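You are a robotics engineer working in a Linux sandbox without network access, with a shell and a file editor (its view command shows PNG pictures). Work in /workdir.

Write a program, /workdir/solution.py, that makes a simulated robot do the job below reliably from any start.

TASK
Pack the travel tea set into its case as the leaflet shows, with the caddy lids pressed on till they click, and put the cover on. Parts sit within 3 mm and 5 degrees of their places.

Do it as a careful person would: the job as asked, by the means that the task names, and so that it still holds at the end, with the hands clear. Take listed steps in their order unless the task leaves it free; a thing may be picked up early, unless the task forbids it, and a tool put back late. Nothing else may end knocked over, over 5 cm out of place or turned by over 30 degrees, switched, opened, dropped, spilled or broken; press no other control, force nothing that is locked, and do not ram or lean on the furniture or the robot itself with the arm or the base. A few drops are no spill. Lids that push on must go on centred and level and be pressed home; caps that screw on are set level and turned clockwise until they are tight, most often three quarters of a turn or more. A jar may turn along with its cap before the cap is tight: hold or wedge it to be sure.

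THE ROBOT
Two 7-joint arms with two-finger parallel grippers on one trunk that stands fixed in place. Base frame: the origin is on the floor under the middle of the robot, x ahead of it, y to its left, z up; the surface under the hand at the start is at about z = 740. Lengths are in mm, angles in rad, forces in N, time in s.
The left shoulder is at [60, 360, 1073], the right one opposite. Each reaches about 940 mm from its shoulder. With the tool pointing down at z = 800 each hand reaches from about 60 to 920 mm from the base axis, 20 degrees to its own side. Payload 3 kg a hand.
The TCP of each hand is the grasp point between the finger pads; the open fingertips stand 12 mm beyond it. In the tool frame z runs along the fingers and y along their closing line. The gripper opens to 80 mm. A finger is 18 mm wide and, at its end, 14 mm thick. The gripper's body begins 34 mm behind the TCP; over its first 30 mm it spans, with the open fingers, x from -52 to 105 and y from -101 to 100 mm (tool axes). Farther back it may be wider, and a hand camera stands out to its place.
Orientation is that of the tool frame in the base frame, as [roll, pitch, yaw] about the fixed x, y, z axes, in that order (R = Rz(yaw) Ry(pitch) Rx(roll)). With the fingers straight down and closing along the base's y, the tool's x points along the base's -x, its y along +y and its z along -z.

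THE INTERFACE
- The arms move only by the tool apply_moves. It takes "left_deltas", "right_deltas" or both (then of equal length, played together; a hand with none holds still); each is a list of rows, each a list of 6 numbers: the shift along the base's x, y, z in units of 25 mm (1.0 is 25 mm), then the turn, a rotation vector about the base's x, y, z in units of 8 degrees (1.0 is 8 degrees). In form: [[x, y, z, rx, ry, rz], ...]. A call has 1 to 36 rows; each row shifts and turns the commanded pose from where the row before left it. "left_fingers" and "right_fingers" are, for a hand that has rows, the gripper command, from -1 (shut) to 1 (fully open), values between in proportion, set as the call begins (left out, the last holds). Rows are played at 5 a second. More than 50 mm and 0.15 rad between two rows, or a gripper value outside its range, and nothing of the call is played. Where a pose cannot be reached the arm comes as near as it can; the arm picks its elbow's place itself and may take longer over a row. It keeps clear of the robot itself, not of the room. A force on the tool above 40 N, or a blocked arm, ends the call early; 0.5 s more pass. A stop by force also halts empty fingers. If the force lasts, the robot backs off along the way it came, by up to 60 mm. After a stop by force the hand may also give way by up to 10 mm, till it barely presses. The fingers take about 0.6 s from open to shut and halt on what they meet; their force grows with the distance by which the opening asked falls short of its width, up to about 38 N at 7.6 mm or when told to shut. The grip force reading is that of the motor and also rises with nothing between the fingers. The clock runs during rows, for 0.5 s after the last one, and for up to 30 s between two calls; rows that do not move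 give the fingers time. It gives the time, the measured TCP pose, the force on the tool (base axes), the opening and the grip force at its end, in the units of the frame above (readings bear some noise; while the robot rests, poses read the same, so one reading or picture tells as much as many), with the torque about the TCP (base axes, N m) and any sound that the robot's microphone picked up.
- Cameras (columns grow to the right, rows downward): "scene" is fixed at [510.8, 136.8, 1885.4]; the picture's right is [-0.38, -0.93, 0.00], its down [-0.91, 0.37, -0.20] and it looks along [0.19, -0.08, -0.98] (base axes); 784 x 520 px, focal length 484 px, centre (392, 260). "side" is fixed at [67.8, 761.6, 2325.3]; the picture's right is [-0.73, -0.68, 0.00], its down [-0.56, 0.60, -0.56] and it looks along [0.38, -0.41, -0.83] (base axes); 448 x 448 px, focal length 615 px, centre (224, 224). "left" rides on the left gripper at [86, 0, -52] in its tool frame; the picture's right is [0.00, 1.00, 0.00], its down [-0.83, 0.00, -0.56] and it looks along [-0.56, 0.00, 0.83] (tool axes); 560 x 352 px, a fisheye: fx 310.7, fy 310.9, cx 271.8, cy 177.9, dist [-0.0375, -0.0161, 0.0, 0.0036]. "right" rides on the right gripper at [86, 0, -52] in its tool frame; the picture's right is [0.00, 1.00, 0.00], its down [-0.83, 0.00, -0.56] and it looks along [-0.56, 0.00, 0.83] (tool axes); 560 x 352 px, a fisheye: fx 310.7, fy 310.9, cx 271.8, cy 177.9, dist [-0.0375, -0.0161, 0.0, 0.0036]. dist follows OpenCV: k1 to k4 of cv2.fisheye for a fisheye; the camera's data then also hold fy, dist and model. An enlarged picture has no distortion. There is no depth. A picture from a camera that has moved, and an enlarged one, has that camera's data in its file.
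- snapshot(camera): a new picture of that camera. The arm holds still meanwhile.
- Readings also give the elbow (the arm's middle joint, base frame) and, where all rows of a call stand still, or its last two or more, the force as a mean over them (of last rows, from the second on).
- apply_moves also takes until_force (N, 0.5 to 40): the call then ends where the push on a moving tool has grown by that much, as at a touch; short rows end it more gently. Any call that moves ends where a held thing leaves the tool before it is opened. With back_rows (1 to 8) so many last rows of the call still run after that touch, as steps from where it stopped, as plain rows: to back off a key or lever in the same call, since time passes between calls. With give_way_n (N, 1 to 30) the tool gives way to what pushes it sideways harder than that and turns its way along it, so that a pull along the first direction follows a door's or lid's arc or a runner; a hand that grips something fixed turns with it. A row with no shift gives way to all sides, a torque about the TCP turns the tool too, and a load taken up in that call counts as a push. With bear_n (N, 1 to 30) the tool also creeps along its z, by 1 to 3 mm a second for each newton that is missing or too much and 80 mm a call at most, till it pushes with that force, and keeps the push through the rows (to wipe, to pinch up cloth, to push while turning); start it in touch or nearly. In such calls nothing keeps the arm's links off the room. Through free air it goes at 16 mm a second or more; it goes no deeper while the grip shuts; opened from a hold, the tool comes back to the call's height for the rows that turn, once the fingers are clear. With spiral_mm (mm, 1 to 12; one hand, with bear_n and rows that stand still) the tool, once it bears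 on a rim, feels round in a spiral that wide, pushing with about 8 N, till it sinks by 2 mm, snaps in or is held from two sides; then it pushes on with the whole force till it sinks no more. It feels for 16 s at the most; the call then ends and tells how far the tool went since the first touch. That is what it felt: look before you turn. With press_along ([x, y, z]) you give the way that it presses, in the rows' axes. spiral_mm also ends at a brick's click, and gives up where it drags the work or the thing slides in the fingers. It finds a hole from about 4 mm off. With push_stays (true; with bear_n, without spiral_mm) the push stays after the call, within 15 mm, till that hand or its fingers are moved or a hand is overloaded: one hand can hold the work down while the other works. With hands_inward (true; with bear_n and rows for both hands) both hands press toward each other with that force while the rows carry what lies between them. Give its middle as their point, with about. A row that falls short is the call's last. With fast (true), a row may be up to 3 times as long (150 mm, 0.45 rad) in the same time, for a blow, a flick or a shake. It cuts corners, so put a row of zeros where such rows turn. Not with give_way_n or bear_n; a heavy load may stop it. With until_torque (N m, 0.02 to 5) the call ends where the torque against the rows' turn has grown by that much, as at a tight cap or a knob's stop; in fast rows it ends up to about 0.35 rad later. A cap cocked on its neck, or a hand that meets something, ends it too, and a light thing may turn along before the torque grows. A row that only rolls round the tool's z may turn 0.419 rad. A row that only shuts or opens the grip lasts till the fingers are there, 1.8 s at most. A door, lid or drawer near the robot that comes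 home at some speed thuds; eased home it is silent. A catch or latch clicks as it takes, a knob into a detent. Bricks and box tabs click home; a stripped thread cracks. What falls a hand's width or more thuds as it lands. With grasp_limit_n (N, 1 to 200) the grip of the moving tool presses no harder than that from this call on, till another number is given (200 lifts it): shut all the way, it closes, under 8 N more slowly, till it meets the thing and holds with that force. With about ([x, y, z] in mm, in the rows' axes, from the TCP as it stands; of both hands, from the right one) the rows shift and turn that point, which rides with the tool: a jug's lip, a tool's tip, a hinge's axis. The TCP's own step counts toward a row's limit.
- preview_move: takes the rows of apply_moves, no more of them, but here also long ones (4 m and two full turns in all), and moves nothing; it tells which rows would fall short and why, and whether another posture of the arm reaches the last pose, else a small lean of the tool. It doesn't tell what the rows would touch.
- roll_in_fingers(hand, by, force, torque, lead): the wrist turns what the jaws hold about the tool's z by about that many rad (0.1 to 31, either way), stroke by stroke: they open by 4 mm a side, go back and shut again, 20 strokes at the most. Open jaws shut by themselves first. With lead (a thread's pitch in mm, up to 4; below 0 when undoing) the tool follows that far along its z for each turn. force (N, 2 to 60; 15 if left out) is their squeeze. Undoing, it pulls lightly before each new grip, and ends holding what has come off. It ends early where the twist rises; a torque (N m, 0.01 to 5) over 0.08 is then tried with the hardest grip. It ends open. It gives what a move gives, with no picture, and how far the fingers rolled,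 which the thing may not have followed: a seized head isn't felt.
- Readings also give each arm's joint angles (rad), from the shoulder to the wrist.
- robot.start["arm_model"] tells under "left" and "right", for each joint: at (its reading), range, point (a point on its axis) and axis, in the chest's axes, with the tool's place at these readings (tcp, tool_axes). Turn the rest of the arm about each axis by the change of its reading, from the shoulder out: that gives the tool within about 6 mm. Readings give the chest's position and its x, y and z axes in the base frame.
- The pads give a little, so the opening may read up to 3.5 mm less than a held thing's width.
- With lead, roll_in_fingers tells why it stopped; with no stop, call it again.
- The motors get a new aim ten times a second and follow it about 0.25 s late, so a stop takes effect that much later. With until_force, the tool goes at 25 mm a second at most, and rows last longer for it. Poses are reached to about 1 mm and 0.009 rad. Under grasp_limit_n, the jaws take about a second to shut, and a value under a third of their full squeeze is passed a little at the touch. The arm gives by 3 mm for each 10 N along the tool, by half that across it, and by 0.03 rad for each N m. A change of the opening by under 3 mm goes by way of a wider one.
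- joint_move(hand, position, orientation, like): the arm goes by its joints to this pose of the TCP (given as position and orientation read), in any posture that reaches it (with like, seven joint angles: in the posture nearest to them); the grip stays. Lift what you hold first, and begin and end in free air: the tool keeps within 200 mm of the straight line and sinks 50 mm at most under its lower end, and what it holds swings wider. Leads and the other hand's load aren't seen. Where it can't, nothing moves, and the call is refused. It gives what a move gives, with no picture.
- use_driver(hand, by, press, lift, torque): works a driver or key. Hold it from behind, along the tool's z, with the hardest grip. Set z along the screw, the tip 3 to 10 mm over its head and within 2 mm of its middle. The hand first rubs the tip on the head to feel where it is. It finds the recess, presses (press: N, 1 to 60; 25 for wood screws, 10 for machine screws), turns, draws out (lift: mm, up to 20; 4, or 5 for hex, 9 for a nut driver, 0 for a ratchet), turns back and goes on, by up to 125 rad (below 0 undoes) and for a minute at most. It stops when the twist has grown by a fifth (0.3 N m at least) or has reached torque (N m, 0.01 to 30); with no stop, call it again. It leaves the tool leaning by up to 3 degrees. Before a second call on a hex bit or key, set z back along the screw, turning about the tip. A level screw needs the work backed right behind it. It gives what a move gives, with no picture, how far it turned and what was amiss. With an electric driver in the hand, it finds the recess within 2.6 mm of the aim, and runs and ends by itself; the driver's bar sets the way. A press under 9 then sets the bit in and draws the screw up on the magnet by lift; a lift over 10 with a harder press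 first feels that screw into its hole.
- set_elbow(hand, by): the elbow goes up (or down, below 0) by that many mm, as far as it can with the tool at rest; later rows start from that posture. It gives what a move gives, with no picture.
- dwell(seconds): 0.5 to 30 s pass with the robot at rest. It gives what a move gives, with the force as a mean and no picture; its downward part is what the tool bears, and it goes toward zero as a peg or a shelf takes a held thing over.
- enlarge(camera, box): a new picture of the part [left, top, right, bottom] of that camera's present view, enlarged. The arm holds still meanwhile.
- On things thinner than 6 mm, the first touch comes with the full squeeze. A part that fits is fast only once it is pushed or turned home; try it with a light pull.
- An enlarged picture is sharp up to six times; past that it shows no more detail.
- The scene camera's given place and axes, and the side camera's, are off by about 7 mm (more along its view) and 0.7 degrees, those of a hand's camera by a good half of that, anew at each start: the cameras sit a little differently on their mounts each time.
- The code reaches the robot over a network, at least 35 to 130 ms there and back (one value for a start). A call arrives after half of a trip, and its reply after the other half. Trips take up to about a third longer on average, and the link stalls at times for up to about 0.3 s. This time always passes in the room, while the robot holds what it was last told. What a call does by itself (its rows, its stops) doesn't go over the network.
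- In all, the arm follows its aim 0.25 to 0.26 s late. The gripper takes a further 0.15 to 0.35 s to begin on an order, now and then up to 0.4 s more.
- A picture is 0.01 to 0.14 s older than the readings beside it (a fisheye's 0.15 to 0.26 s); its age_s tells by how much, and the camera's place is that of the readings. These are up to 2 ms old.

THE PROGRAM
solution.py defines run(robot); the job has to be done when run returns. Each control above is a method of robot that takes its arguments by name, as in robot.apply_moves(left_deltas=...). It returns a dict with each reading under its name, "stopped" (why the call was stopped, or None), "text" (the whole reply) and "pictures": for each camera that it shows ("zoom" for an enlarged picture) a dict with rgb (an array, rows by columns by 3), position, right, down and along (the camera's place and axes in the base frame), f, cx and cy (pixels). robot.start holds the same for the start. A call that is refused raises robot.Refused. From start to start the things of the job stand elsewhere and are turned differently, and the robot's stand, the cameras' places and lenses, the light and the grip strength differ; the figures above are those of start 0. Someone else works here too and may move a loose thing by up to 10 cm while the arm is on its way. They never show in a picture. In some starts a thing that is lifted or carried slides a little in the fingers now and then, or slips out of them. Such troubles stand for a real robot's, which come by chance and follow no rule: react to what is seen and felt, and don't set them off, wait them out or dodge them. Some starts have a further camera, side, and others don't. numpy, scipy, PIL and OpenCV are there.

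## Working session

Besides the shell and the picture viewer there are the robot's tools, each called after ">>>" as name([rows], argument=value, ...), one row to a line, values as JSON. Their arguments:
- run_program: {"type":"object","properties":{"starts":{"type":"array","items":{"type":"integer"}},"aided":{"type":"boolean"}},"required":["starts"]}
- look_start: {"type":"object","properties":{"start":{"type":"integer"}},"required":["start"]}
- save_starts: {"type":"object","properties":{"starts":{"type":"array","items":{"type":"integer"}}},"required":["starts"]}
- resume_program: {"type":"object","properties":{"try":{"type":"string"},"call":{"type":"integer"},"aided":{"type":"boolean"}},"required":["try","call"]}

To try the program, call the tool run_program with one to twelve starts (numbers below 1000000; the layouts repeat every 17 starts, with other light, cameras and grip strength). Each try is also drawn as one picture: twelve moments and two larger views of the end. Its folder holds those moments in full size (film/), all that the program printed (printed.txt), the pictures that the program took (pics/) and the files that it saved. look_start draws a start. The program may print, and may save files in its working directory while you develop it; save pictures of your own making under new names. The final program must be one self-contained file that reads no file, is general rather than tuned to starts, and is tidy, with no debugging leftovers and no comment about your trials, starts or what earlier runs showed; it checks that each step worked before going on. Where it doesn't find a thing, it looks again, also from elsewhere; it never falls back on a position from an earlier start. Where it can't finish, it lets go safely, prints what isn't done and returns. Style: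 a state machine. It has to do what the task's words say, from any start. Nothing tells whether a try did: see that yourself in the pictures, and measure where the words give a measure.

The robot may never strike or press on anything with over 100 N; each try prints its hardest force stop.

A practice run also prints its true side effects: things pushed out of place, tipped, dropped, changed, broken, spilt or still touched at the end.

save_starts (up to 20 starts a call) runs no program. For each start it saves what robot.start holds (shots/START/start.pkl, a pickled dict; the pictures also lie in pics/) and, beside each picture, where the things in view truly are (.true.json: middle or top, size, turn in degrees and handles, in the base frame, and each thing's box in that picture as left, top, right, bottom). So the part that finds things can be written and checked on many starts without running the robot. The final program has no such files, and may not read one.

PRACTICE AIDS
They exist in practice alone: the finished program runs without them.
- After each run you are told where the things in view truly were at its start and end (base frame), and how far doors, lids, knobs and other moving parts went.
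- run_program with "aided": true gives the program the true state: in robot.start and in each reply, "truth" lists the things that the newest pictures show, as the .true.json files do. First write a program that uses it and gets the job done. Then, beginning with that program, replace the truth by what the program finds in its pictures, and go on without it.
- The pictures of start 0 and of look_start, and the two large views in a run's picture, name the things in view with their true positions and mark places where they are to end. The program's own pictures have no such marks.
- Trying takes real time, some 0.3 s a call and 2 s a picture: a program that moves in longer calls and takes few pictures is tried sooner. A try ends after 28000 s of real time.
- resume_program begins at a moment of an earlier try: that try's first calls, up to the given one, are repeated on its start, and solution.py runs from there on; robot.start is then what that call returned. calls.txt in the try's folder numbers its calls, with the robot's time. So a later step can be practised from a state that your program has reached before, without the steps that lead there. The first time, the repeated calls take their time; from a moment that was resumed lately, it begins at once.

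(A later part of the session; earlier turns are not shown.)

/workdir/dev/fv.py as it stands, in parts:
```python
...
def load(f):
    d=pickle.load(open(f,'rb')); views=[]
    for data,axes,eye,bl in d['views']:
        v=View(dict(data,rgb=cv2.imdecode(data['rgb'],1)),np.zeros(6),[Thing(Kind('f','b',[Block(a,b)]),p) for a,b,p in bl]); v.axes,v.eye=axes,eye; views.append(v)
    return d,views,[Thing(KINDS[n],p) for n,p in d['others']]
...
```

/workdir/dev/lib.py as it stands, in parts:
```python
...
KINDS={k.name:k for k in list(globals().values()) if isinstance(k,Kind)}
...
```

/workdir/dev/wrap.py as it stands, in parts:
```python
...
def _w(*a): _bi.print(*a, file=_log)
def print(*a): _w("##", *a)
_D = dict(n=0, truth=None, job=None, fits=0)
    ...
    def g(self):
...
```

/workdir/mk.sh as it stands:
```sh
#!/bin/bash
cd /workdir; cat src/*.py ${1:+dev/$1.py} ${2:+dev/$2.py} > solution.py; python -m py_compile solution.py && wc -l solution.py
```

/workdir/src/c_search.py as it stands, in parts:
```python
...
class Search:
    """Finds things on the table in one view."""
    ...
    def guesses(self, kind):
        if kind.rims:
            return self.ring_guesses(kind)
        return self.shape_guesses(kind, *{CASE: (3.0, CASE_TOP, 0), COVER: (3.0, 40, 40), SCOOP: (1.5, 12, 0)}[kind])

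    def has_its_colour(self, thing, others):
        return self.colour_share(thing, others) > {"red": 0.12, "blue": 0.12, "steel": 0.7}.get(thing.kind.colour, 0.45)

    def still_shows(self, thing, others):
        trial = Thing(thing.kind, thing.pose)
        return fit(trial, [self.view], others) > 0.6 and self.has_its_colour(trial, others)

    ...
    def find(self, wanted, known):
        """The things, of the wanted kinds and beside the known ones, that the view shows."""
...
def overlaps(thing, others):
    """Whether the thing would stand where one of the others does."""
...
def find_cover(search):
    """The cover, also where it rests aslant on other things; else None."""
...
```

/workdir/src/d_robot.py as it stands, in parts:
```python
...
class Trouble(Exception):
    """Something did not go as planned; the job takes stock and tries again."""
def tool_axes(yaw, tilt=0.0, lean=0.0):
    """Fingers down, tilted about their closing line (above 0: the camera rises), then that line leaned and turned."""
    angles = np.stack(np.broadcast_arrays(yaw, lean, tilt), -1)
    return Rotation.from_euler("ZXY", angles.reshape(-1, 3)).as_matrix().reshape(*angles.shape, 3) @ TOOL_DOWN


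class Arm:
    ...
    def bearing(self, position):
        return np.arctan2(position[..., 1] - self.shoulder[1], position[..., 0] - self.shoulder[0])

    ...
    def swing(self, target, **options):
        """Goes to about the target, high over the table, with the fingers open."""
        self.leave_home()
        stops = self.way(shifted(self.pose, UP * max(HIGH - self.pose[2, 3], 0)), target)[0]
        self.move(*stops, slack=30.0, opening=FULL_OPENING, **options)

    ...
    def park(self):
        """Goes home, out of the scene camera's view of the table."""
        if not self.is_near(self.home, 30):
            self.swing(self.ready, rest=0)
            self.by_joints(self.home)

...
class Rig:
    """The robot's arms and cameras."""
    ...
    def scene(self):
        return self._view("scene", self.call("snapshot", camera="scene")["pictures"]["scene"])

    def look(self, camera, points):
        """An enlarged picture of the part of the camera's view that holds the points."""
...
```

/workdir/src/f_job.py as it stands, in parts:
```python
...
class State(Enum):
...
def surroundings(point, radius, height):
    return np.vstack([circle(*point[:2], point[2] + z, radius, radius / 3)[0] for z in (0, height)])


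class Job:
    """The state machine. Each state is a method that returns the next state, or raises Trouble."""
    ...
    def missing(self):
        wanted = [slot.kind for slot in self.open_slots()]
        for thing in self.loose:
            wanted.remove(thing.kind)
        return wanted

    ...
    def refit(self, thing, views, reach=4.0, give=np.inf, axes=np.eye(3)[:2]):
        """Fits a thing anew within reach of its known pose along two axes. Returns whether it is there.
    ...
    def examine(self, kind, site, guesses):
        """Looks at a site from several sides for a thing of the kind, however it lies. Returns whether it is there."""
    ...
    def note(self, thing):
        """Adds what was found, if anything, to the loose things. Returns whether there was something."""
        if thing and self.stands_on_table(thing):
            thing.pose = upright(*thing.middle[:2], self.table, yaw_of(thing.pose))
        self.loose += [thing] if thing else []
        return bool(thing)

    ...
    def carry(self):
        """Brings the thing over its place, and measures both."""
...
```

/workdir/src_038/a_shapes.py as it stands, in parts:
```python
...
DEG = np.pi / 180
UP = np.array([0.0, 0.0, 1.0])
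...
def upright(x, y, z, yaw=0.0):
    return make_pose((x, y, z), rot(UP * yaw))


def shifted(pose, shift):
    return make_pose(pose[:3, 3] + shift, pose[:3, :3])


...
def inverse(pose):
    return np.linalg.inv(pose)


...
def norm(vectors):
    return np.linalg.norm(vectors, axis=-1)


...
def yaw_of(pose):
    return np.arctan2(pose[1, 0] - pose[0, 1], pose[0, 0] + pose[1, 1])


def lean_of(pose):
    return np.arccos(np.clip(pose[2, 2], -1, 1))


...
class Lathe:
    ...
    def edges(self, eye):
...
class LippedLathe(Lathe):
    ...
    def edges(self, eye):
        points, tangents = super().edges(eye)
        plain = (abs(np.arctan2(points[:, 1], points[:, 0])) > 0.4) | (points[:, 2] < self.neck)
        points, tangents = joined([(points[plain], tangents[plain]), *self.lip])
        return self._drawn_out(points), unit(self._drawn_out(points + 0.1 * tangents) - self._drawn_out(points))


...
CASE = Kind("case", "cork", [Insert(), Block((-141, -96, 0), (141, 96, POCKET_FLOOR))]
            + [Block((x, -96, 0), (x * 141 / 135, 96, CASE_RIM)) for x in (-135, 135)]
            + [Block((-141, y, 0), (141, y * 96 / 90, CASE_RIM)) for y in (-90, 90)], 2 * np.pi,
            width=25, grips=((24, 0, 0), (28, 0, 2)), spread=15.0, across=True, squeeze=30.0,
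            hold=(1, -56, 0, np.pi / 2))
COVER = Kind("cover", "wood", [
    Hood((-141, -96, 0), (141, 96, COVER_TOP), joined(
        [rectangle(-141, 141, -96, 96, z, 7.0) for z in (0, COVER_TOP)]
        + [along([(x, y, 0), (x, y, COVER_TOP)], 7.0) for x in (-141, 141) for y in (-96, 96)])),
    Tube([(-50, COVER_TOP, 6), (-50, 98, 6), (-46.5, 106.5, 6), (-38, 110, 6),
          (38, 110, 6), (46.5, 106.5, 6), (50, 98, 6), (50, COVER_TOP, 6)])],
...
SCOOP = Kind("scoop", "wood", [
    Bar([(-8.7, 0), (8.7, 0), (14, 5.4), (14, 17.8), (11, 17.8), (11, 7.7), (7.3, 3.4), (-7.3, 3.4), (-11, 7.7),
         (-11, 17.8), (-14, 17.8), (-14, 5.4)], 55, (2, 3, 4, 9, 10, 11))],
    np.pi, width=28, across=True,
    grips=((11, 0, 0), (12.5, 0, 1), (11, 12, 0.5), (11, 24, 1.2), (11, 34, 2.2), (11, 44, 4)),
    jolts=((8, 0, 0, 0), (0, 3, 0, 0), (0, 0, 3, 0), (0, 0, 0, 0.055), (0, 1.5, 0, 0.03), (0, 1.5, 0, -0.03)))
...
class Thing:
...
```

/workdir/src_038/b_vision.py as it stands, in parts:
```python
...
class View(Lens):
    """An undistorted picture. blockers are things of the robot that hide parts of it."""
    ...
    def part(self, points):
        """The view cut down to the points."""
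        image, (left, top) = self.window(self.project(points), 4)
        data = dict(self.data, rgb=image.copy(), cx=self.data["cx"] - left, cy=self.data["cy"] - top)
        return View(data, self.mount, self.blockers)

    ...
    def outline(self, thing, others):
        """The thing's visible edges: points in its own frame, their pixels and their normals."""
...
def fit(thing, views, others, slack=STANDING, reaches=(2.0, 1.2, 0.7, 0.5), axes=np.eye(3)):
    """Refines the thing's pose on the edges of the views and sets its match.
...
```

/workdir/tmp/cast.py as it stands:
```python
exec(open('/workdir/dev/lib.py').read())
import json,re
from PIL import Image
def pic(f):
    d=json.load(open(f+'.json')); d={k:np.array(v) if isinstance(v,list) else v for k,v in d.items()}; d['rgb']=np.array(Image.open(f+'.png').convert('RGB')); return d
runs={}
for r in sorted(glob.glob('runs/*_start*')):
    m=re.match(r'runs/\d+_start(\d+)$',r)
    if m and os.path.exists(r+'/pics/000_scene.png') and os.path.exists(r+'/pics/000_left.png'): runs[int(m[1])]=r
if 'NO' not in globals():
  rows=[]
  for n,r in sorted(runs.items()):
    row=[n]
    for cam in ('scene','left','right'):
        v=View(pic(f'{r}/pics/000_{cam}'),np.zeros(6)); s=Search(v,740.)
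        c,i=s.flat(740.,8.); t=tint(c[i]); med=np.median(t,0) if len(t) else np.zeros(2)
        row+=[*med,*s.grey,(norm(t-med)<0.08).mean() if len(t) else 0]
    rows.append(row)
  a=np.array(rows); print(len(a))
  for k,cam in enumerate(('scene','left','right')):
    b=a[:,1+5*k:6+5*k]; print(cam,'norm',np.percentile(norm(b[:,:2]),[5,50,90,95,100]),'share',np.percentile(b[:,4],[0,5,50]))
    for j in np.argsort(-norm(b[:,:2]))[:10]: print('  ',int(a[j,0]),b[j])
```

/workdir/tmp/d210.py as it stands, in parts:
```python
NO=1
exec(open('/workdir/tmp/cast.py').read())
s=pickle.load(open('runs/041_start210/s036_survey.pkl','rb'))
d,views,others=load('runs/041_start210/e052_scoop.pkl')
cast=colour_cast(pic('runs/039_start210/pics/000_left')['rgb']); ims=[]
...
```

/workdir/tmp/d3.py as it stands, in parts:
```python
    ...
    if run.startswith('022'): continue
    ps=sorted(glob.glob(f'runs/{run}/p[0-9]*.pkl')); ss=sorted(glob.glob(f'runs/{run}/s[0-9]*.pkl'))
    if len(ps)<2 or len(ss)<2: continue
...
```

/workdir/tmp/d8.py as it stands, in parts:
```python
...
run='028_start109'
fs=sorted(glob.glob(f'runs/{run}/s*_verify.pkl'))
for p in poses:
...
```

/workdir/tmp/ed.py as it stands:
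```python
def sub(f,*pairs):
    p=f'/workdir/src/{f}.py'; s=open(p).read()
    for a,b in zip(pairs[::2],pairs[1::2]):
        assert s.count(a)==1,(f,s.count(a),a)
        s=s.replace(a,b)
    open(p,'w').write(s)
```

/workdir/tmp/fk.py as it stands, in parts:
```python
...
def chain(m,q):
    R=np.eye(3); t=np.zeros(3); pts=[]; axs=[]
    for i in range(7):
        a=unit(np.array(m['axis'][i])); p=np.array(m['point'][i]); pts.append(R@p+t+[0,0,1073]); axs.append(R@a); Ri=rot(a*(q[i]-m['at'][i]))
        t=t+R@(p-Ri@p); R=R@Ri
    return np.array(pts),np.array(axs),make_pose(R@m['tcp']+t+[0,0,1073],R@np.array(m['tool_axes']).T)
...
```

View /workdir/tmp/o.png

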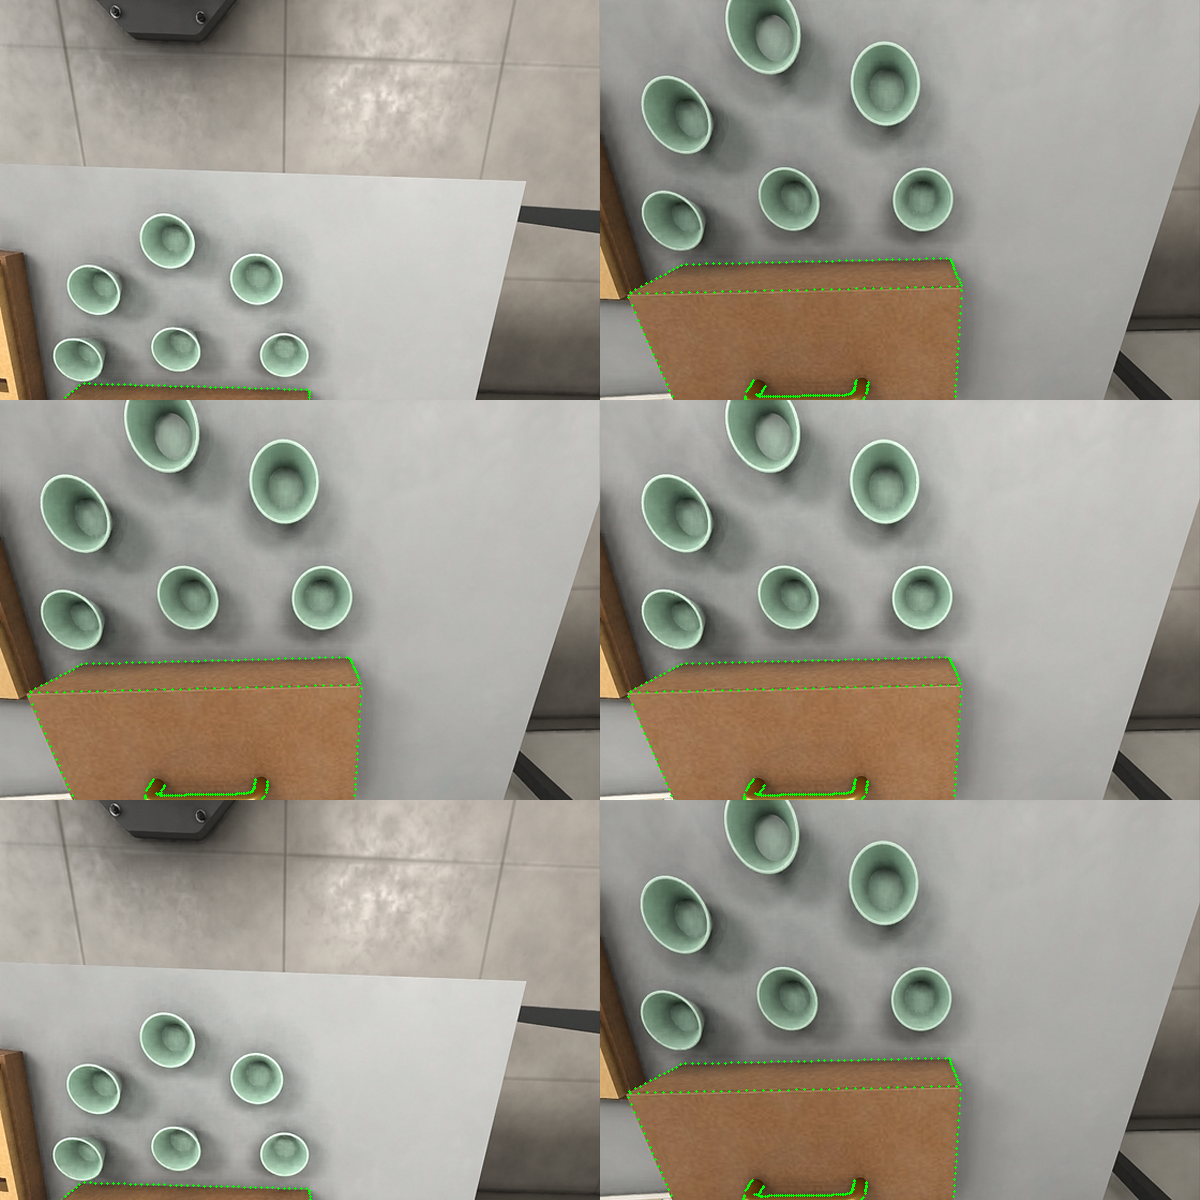

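```bash
cd /workdir; cat > tmp/d210b.py <<'E'
NO=1
exec(open('/workdir/tmp/cast.py').read())
from collections import defaultdict
R=defaultdict(list)
def ratio(v,t,o): return len(v.outline(t,o)[0])/len(t.kind.edges(carry(inverse(t.pose),v.eye))[0])
for run in sorted(glob.glob('runs/*')):
    ps=sorted(glob.glob(run+'/p[0-9]*.pkl')); ss=sorted(glob.glob(run+'/s*_verify.pkl'))
    if len(ps)<2 or not ss: continue
    data,mount=pickle.load(open(ps[1],'rb')); v=View(dict(data,rgb=cv2.imdecode(data['rgb'],1)),mount); s=pickle.load(open(ss[0],'rb'))
    th=[Thing(KINDS[n],p) for n,p in s['loose']]+[Thing(CASE,s['case'])]
    for t in th: R[t.kind.name].append(ratio(v,t,[o for o in th if o is not t]))
    f=sorted(glob.glob(run+'/f*approach_scoop.pkl'))
    if f: R['scoop'].append(ratio(v,Thing(SCOOP,pickle.load(open(f[0],'rb'))['after']),th))
for k,r in R.items(): print(k,len(r),np.percentile(r,[0,2,10,50]))
s=pickle.load(open('runs/041_start210/s036_survey.pkl','rb'))
d,views,others=load('runs/041_start210/e052_scoop.pkl')
v=View(pic('runs/039_start210/pics/073_zoom'),s['mounts']['left']); print(ratio(v,Thing(SCOOP,upright(1081.3,348,740.4,91*DEG)),others),[(o.kind.name,round(ratio(v,o,[p for p in others if p is not o]),2)) for o in others])
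E
python tmp/d210b.py
```

```text
case 124 [1. 1. 1. 1.]
cover 117 [0.58 0.7  0.72 0.81]
strainer 120 [0.6  0.61 0.64 0.69]
infuser 120 [0.64 0.64 0.64 0.65]
blue caddy 110 [0.77 0.78 0.79 0.87]
cup 705 [0.   0.85 0.9  1.  ]
red caddy 117 [0.78 0.79 0.8  0.87]
pitcher 113 [0.72 0.72 0.73 0.76]
teapot 120 [0.64 0.65 0.67 0.69]
teapot lid 120 [0.49 0.6  0.61 0.62]
caddy lid 244 [0.6  0.64 0.66 0.66]
scoop 127 [0.45 0.71 0.8  0.83]
0.18032786885245902 [('case', 0.05), ('cover', 0.74), ('teapot', 0.0), ('pitcher', 0.0), ('strainer', 0.0), ('infuser', 0.0), ('cup', 1.0), ('cup', 1.0), ('red caddy', 0.0), ('cup', 0.86), ('teapot lid', 0.0), ('cup', 0.95), ('blue caddy', 0.0), ('cup', 0.78), ('cup', 1.0), ('caddy lid', 0.0), ('caddy lid', 0.0)]
```

```bash
cd /workdir/tmp && python - <<'E'
from ed import sub
sub("a_shapes","from itertools import islice","from itertools import chain, islice")
sub("c_search", '''    def still_shows(self, thing, others):
        trial = Thing(thing.kind, thing.pose)
        return fit(trial, [self.view], others) > 0.6 and self.has_its_colour(trial, others)
''','''    def can_see(self, thing, others):
        """Whether enough of a thing at this place would show to tell if it is there."""
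        edges = thing.kind.edges(carry(inverse(thing.pose), self.view.eye))[0]
        return len(self.view.outline(thing, others)[0]) > 0.4 * len(edges)

    def is_gone(self, thing, others):
        trial = Thing(thing.kind, thing.pose)
        shows = fit(trial, [self.view], others) > 0.6 and self.has_its_colour(trial, others)
        return not shows and self.can_see(thing, others)
''',
'''                if evidence > 4 and not overlaps(thing, known):''','''                if evidence > 4 and self.can_see(thing, known) and not overlaps(thing, known):''')
sub("f_job", '''if self.search.still_shows(thing, self.others())]''','''if not self.search.is_gone(thing, self.others())]''',
'''    def find_case_again(self, search):
        """Follows the case if it has been moved. Under a fallen cover it cannot be seen."""
        if self.refit(self.case, [search.view], 8.0):
            return
        cover = self.missing() == [COVER] and find_cover(search)
        if cover and norm(cover.position - self.case.position) < 200:
            return
        for guess in search.guesses(CASE):
''','''    def case_guesses(self, first):
        """Rough poses of the case, each with the search that shows it: the given one, and then those of the hands."""
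        searches = chain([first], self.hand_searches([(780, 0)], 480.0))
        return ((guess, search) for search in searches for guess in search.guesses(CASE))

    def find_case_again(self):
        """Follows the case if it has been moved. Under a fallen cover it cannot be seen."""
        if self.refit(self.case, [self.search.view], 8.0):
            return
        cover = self.missing() == [COVER] and find_cover(self.search)
        if cover and norm(cover.position - self.case.position) < 200:
            return
        for guess, search in self.case_guesses(self.search):
''',
'''self.find_case_again(self.search)''','''self.find_case_again()''',
'''        for arm in self.rig.arms if self.missing() else ():
            self.park(but=arm)
            for target in np.array([(720, 380, 0), (900, 340, 0), (850, 60, 0)]) * (1, arm.side, 0) + UP * self.table:
                viewpoint = arm.viewpoint(target, 380.0, tool_axes(arm.bearing(target), 15 * DEG))
                if self.missing() and viewpoint is not None:
                    arm.swing(viewpoint, rest=2)
                    view = self.rig.look(arm.name, surroundings(target, 230.0, 60.0))
                    self.loose += Search(view, self.table).find(self.missing(), self.others())
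''','''        searches = self.hand_searches([(720, 380), (900, 340), (850, 60)], 380.0)
        while self.missing() and (search := next(searches, None)):
            for thing in search.find(self.missing(), self.others()):
                if thing.kind is COVER:
                    self.note(thing)
                else:
                    self.examine(thing.kind, thing.middle, [thing.pose])
''',
'''    def look_for_missing(self):''','''    def hand_searches(self, places, distance):
        """Yields searches in the hands' views of places on the table; the right hand looks at their mirror images."""
        for arm in self.rig.arms:
            for target in np.array([(x, arm.side * y, self.table) for x, y in places]):
                viewpoint = arm.viewpoint(target, distance, tool_axes(arm.bearing(target), 15 * DEG))
                if viewpoint is not None:
                    self.park(but=arm)
                    arm.swing(viewpoint, rest=2)
                    yield Search(self.rig.look(arm.name, surroundings(target, 0.6 * distance, 60.0)), self.table)

    def look_for_missing(self):''',
'''        guesses = Search(self.rig.scene(), self.table).guesses(CASE)
        if not guesses:
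            raise Trouble("the case is not in sight")
        case, mounts = Thing(CASE, guesses[0]), self.rig.mounts
''','''        guess, _ = next(self.case_guesses(Search(self.rig.scene(), self.table)), (None, None))
        if guess is None:
            raise Trouble("the case is not in sight")
        case, mounts = Thing(CASE, guess), self.rig.mounts
''')
E
cd /workdir; cat > dev/drv16.py <<'E'


# dev driver: the scene camera shows no case guesses, and its panorama is cut down to the middle of the table
_g = Search.guesses
def _gs(self, kind):
    r = [] if kind is CASE and self.view.eye[2] > 1500 else _g(self, kind)
    if kind is CASE: _w("  GUESSES", self.view.eye, [(g[:3, 3], yaw_of(g) / DEG) for g in r])
    return r
Search.guesses = _gs
_p2 = Rig.panorama
def _pn2(self, corners, *a, **k):
    v = _p2(self, corners, *a, **k)
    return v.part(np.array([(x, y, 760.) for x in (700, 850) for y in (-300, 270)])) if len(corners) > 1500 and np.ptp(corners[:, 2]) == 0 else v
Rig.panorama = _pn2
def _ch(self):
    _w("  LOOSE " + "; ".join(f"{t.kind.name} {t.position} {yaw_of(t.pose)/DEG:.0f} l{lean_of(t.pose)/DEG:.0f}" for t in self.loose), self.case.position, yaw_of(self.case.pose) / DEG)
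    _D["k"] = _D.get("k", 0) + 1
    if _D["k"] > 1: return State.FINISH
    self.case.pose = shifted(self.case.pose, np.array([40., 50, 0]))
    return State.SURVEY
Job.choose = _ch
E
./mk.sh wrap drv16
```

```text
2499 solution.py
```

>>> run_program(starts=[205,210,211,214])

```text
start 205: the program ran to its end; ended at 799 s after 254 calls; force stops 0; side effects: none; picture: runs/042_start205/film.png
truly, at the start (base frame, mm): tea case middle [741.0, -70.0, 758.0], turned -90.0 degrees; small teapot middle [919.0, -213.0, 765.0], turned -64.0 degrees; tall infuser middle [903.0, -364.0, 761.0], turned -86.0 degrees; small teapot lid middle [825.0, -264.0, 753.0], turned -88.0 degrees; tea pitcher middle [821.0, -372.0, 769.0], turned -81.0 degrees; shallow strainer middle [884.0, -478.0, 753.0], turned -62.0 degrees; tasting cup middle [635.0, 171.0, 756.0], turned -90.0 degrees; tasting cup middle [663.0, 257.0, 756.0], turned -77.0 degrees; tasting cup middle [643.0, 348.0, 756.0], turned -111.0 degrees; tasting cup middle [753.0, 157.0, 756.0], turned -102.0 degrees; tasting cup middle [759.0, 231.0, 756.0], turned -95.0 degrees; tasting cup middle [761.0, 363.0, 756.0], turned -102.0 degrees; red tea caddy middle [743.0, -265.0, 769.0], turned -102.0 degrees; blue tea caddy middle [719.0, -330.0, 769.0], turned -86.0 degrees; tea scoop middle [732.0, -446.0, 749.0], turned 14.0 degrees; case cover middle [918.0, 298.0, 799.0], turned -92.0 degrees
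truly, at the end (base frame, mm): tea case middle [741.0, -70.0, 758.0], turned -90.0 degrees; small teapot middle [919.0, -213.0, 765.0], turned -64.0 degrees; tall infuser middle [903.0, -364.0, 761.0], turned -86.0 degrees; small teapot lid middle [825.0, -264.0, 753.0], turned -88.0 degrees; tea pitcher middle [821.0, -372.0, 769.0], turned -81.0 degrees; shallow strainer middle [884.0, -478.0, 753.0], turned -62.0 degrees; tasting cup middle [635.0, 171.0, 756.0], turned -90.0 degrees; tasting cup middle [663.0, 257.0, 756.0], turned -77.0 degrees; tasting cup middle [643.0, 348.0, 756.0], turned -111.0 degrees; tasting cup middle [753.0, 157.0, 756.0], turned -102.0 degrees; tasting cup middle [759.0, 231.0, 756.0], turned -95.0 degrees; tasting cup middle [761.0, 363.0, 756.0], turned -102.0 degrees; red tea caddy middle [743.0, -265.0, 769.0], turned -102.0 degrees; blue tea caddy middle [719.0, -330.0, 769.0], turned -86.0 degrees; tea scoop middle [732.0, -446.0, 749.0], turned 14.0 degrees; case cover middle [918.0, 298.0, 799.0], turned -92.0 degrees

start 210: the program ran to its end; ended at 544 s after 189 calls; force stops 0; side effects: none; picture: runs/042_start210/film.png
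truly, at the start (base frame, mm): tea case middle [752.0, -69.0, 758.0], turned -95.0 degrees; small teapot middle [911.0, -231.0, 765.0], turned -95.0 degrees; tall infuser middle [920.0, -341.0, 761.0], turned -87.0 degrees; small teapot lid middle [827.0, -272.0, 753.0], turned -82.0 degrees; tea pitcher middle [815.0, -349.0, 769.0], turned -93.0 degrees; shallow strainer middle [872.0, -440.0, 753.0], turned -80.0 degrees; tasting cup middle [699.0, 165.0, 756.0], turned -87.0 degrees; tasting cup middle [647.0, 246.0, 756.0], turned -98.0 degrees; tasting cup middle [682.0, 332.0, 756.0], turned -74.0 degrees; tasting cup middle [780.0, 134.0, 756.0], turned -89.0 degrees; tasting cup middle [763.0, 243.0, 756.0], turned -87.0 degrees; tasting cup middle [767.0, 361.0, 756.0], turned -87.0 degrees; red tea caddy middle [753.0, -277.0, 769.0], turned -87.0 degrees; blue tea caddy middle [724.0, -368.0, 769.0], turned -102.0 degrees; tea scoop middle [663.0, -473.0, 749.0], turned 33.0 degrees; case cover middle [925.0, 250.0, 799.0], turned -90.0 degrees
truly, at the end (base frame, mm): tea case middle [752.0, -69.0, 758.0], turned -95.0 degrees; small teapot middle [911.0, -231.0, 765.0], turned -95.0 degrees; tall infuser middle [920.0, -341.0, 761.0], turned -87.0 degrees; small teapot lid middle [827.0, -272.0, 753.0], turned -82.0 degrees; tea pitcher middle [815.0, -349.0, 769.0], turned -93.0 degrees; shallow strainer middle [872.0, -440.0, 753.0], turned -80.0 degrees; tasting cup middle [699.0, 165.0, 756.0], turned -87.0 degrees; tasting cup middle [647.0, 246.0, 756.0], turned -98.0 degrees; tasting cup middle [682.0, 332.0, 756.0], turned -74.0 degrees; tasting cup middle [780.0, 134.0, 756.0], turned -89.0 degrees; tasting cup middle [763.0, 243.0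, 756.0], turned -87.0 degrees; tasting cup middle [767.0, 361.0, 756.0], turned -87.0 degrees; red tea caddy middle [753.0, -277.0, 769.0], turned -87.0 degrees; blue tea caddy middle [724.0, -368.0, 769.0], turned -102.0 degrees; tea scoop middle [663.0, -473.0, 749.0], turned 33.0 degrees; case cover middle [925.0, 250.0, 799.0], turned -90.0 degrees

start 211: the program ran to its end; ended at 735 s after 240 calls; force stops 0; side effects: none; picture: runs/042_start211/film.png
truly, at the start (base frame, mm): tea case middle [774.0, -58.0, 758.0], turned -98.0 degrees; small teapot middle [922.0, -302.0, 765.0], turned -82.0 degrees; tall infuser middle [941.0, -447.0, 761.0], turned -124.0 degrees; small teapot lid middle [837.0, -279.0, 753.0], turned -95.0 degrees; tea pitcher middle [813.0, -371.0, 769.0], turned -107.0 degrees; shallow strainer middle [833.0, -469.0, 753.0], turned -112.0 degrees; tasting cup middle [661.0, 155.0, 756.0], turned -81.0 degrees; tasting cup middle [667.0, 241.0, 756.0], turned -78.0 degrees; tasting cup middle [634.0, 348.0, 756.0], turned -74.0 degrees; tasting cup middle [744.0, 161.0, 756.0], turned -100.0 degrees; tasting cup middle [771.0, 242.0, 756.0], turned -87.0 degrees; tasting cup middle [756.0, 354.0, 756.0], turned -82.0 degrees; red tea caddy middle [622.0, -191.0, 769.0], turned -85.0 degrees; blue tea caddy middle [758.0, -297.0, 769.0], turned -79.0 degrees; tea scoop middle [678.0, -452.0, 749.0], turned 9.0 degrees; case cover middle [918.0, 271.0, 799.0], turned -90.0 degrees
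truly, at the end (base frame, mm): tea case middle [774.0, -58.0, 758.0], turned -98.0 degrees; small teapot middle [922.0, -302.0, 765.0], turned -82.0 degrees; tall infuser middle [941.0, -447.0, 761.0], turned -124.0 degrees; small teapot lid middle [837.0, -279.0, 753.0], turned -95.0 degrees; tea pitcher middle [813.0, -371.0, 769.0], turned -107.0 degrees; shallow strainer middle [833.0, -469.0, 753.0], turned -112.0 degrees; tasting cup middle [661.0, 155.0, 756.0], turned -81.0 degrees; tasting cup middle [667.0, 241.0, 756.0], turned -78.0 degrees; tasting cup middle [634.0, 348.0, 756.0], turned -74.0 degrees; tasting cup middle [744.0, 161.0, 756.0], turned -100.0 degrees; tasting cup middle [771.0, 242.0, 756.0], turned -87.0 degrees; tasting cup middle [756.0, 354.0, 756.0], turned -82.0 degrees; red tea caddy middle [622.0, -191.0, 769.0], turned -85.0 degrees; blue tea caddy middle [758.0, -297.0, 769.0], turned -79.0 degrees; tea scoop middle [678.0, -452.0, 749.0], turned 9.0 degrees; case cover middle [918.0, 271.0, 799.0], turned -90.0 degrees

start 214: the program ran to its end; ended at 763 s after 258 calls; force stops 0; side effects: none; picture: runs/042_start214/film.png
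truly, at the start (base frame, mm): tea case middle [783.0, -74.0, 758.0], turned -91.0 degrees; small teapot middle [922.0, -313.0, 765.0], turned -70.0 degrees; tall infuser middle [901.0, -438.0, 761.0], turned -86.0 degrees; small teapot lid middle [825.0, -260.0, 753.0], turned -90.0 degrees; tea pitcher middle [813.0, -342.0, 769.0], turned -61.0 degrees; shallow strainer middle [815.0, -473.0, 753.0], turned -105.0 degrees; tasting cup middle [624.0, 105.0, 756.0], turned -90.0 degrees; tasting cup middle [659.0, 204.0, 756.0], turned -120.0 degrees; tasting cup middle [683.0, 336.0, 756.0], turned -63.0 degrees; tasting cup middle [742.0, 152.0, 756.0], turned -85.0 degrees; tasting cup middle [761.0, 245.0, 756.0], turned -105.0 degrees; tasting cup middle [767.0, 358.0, 756.0], turned -78.0 degrees; red tea caddy middle [635.0, -205.0, 769.0], turned -94.0 degrees; blue tea caddy middle [718.0, -269.0, 769.0], turned -112.0 degrees; tea scoop middle [680.0, -475.0, 749.0], turned 26.0 degrees; case cover middle [913.0, 241.0, 799.0], turned -91.0 degrees
truly, at the end (base frame, mm): tea case middle [835.0, -71.0, 758.0], turned -91.0 degrees; small teapot middle [922.0, -313.0, 765.0], turned -70.0 degrees; tall infuser middle [901.0, -438.0, 761.0], turned -86.0 degrees; small teapot lid middle [825.0, -260.0, 753.0], turned -90.0 degrees; tea pitcher middle [813.0, -342.0, 769.0], turned -61.0 degrees; shallow strainer middle [815.0, -473.0, 753.0], turned -105.0 degrees; tasting cup middle [624.0, 105.0, 756.0], turned -90.0 degrees; tasting cup middle [659.0, 204.0, 756.0], turned -120.0 degrees; tasting cup middle [683.0, 336.0, 756.0], turned -63.0 degrees; tasting cup middle [742.0, 152.0, 756.0], turned -85.0 degrees; tasting cup middle [761.0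, 245.0, 756.0], turned -105.0 degrees; tasting cup middle [767.0, 358.0, 756.0], turned -78.0 degrees; red tea caddy middle [635.0, -205.0, 769.0], turned -94.0 degrees; blue tea caddy middle [718.0, -269.0, 769.0], turned -112.0 degrees; tea scoop middle [680.0, -475.0, 749.0], turned 26.0 degrees; case cover middle [913.0, 241.0, 799.0], turned -91.0 degrees
```

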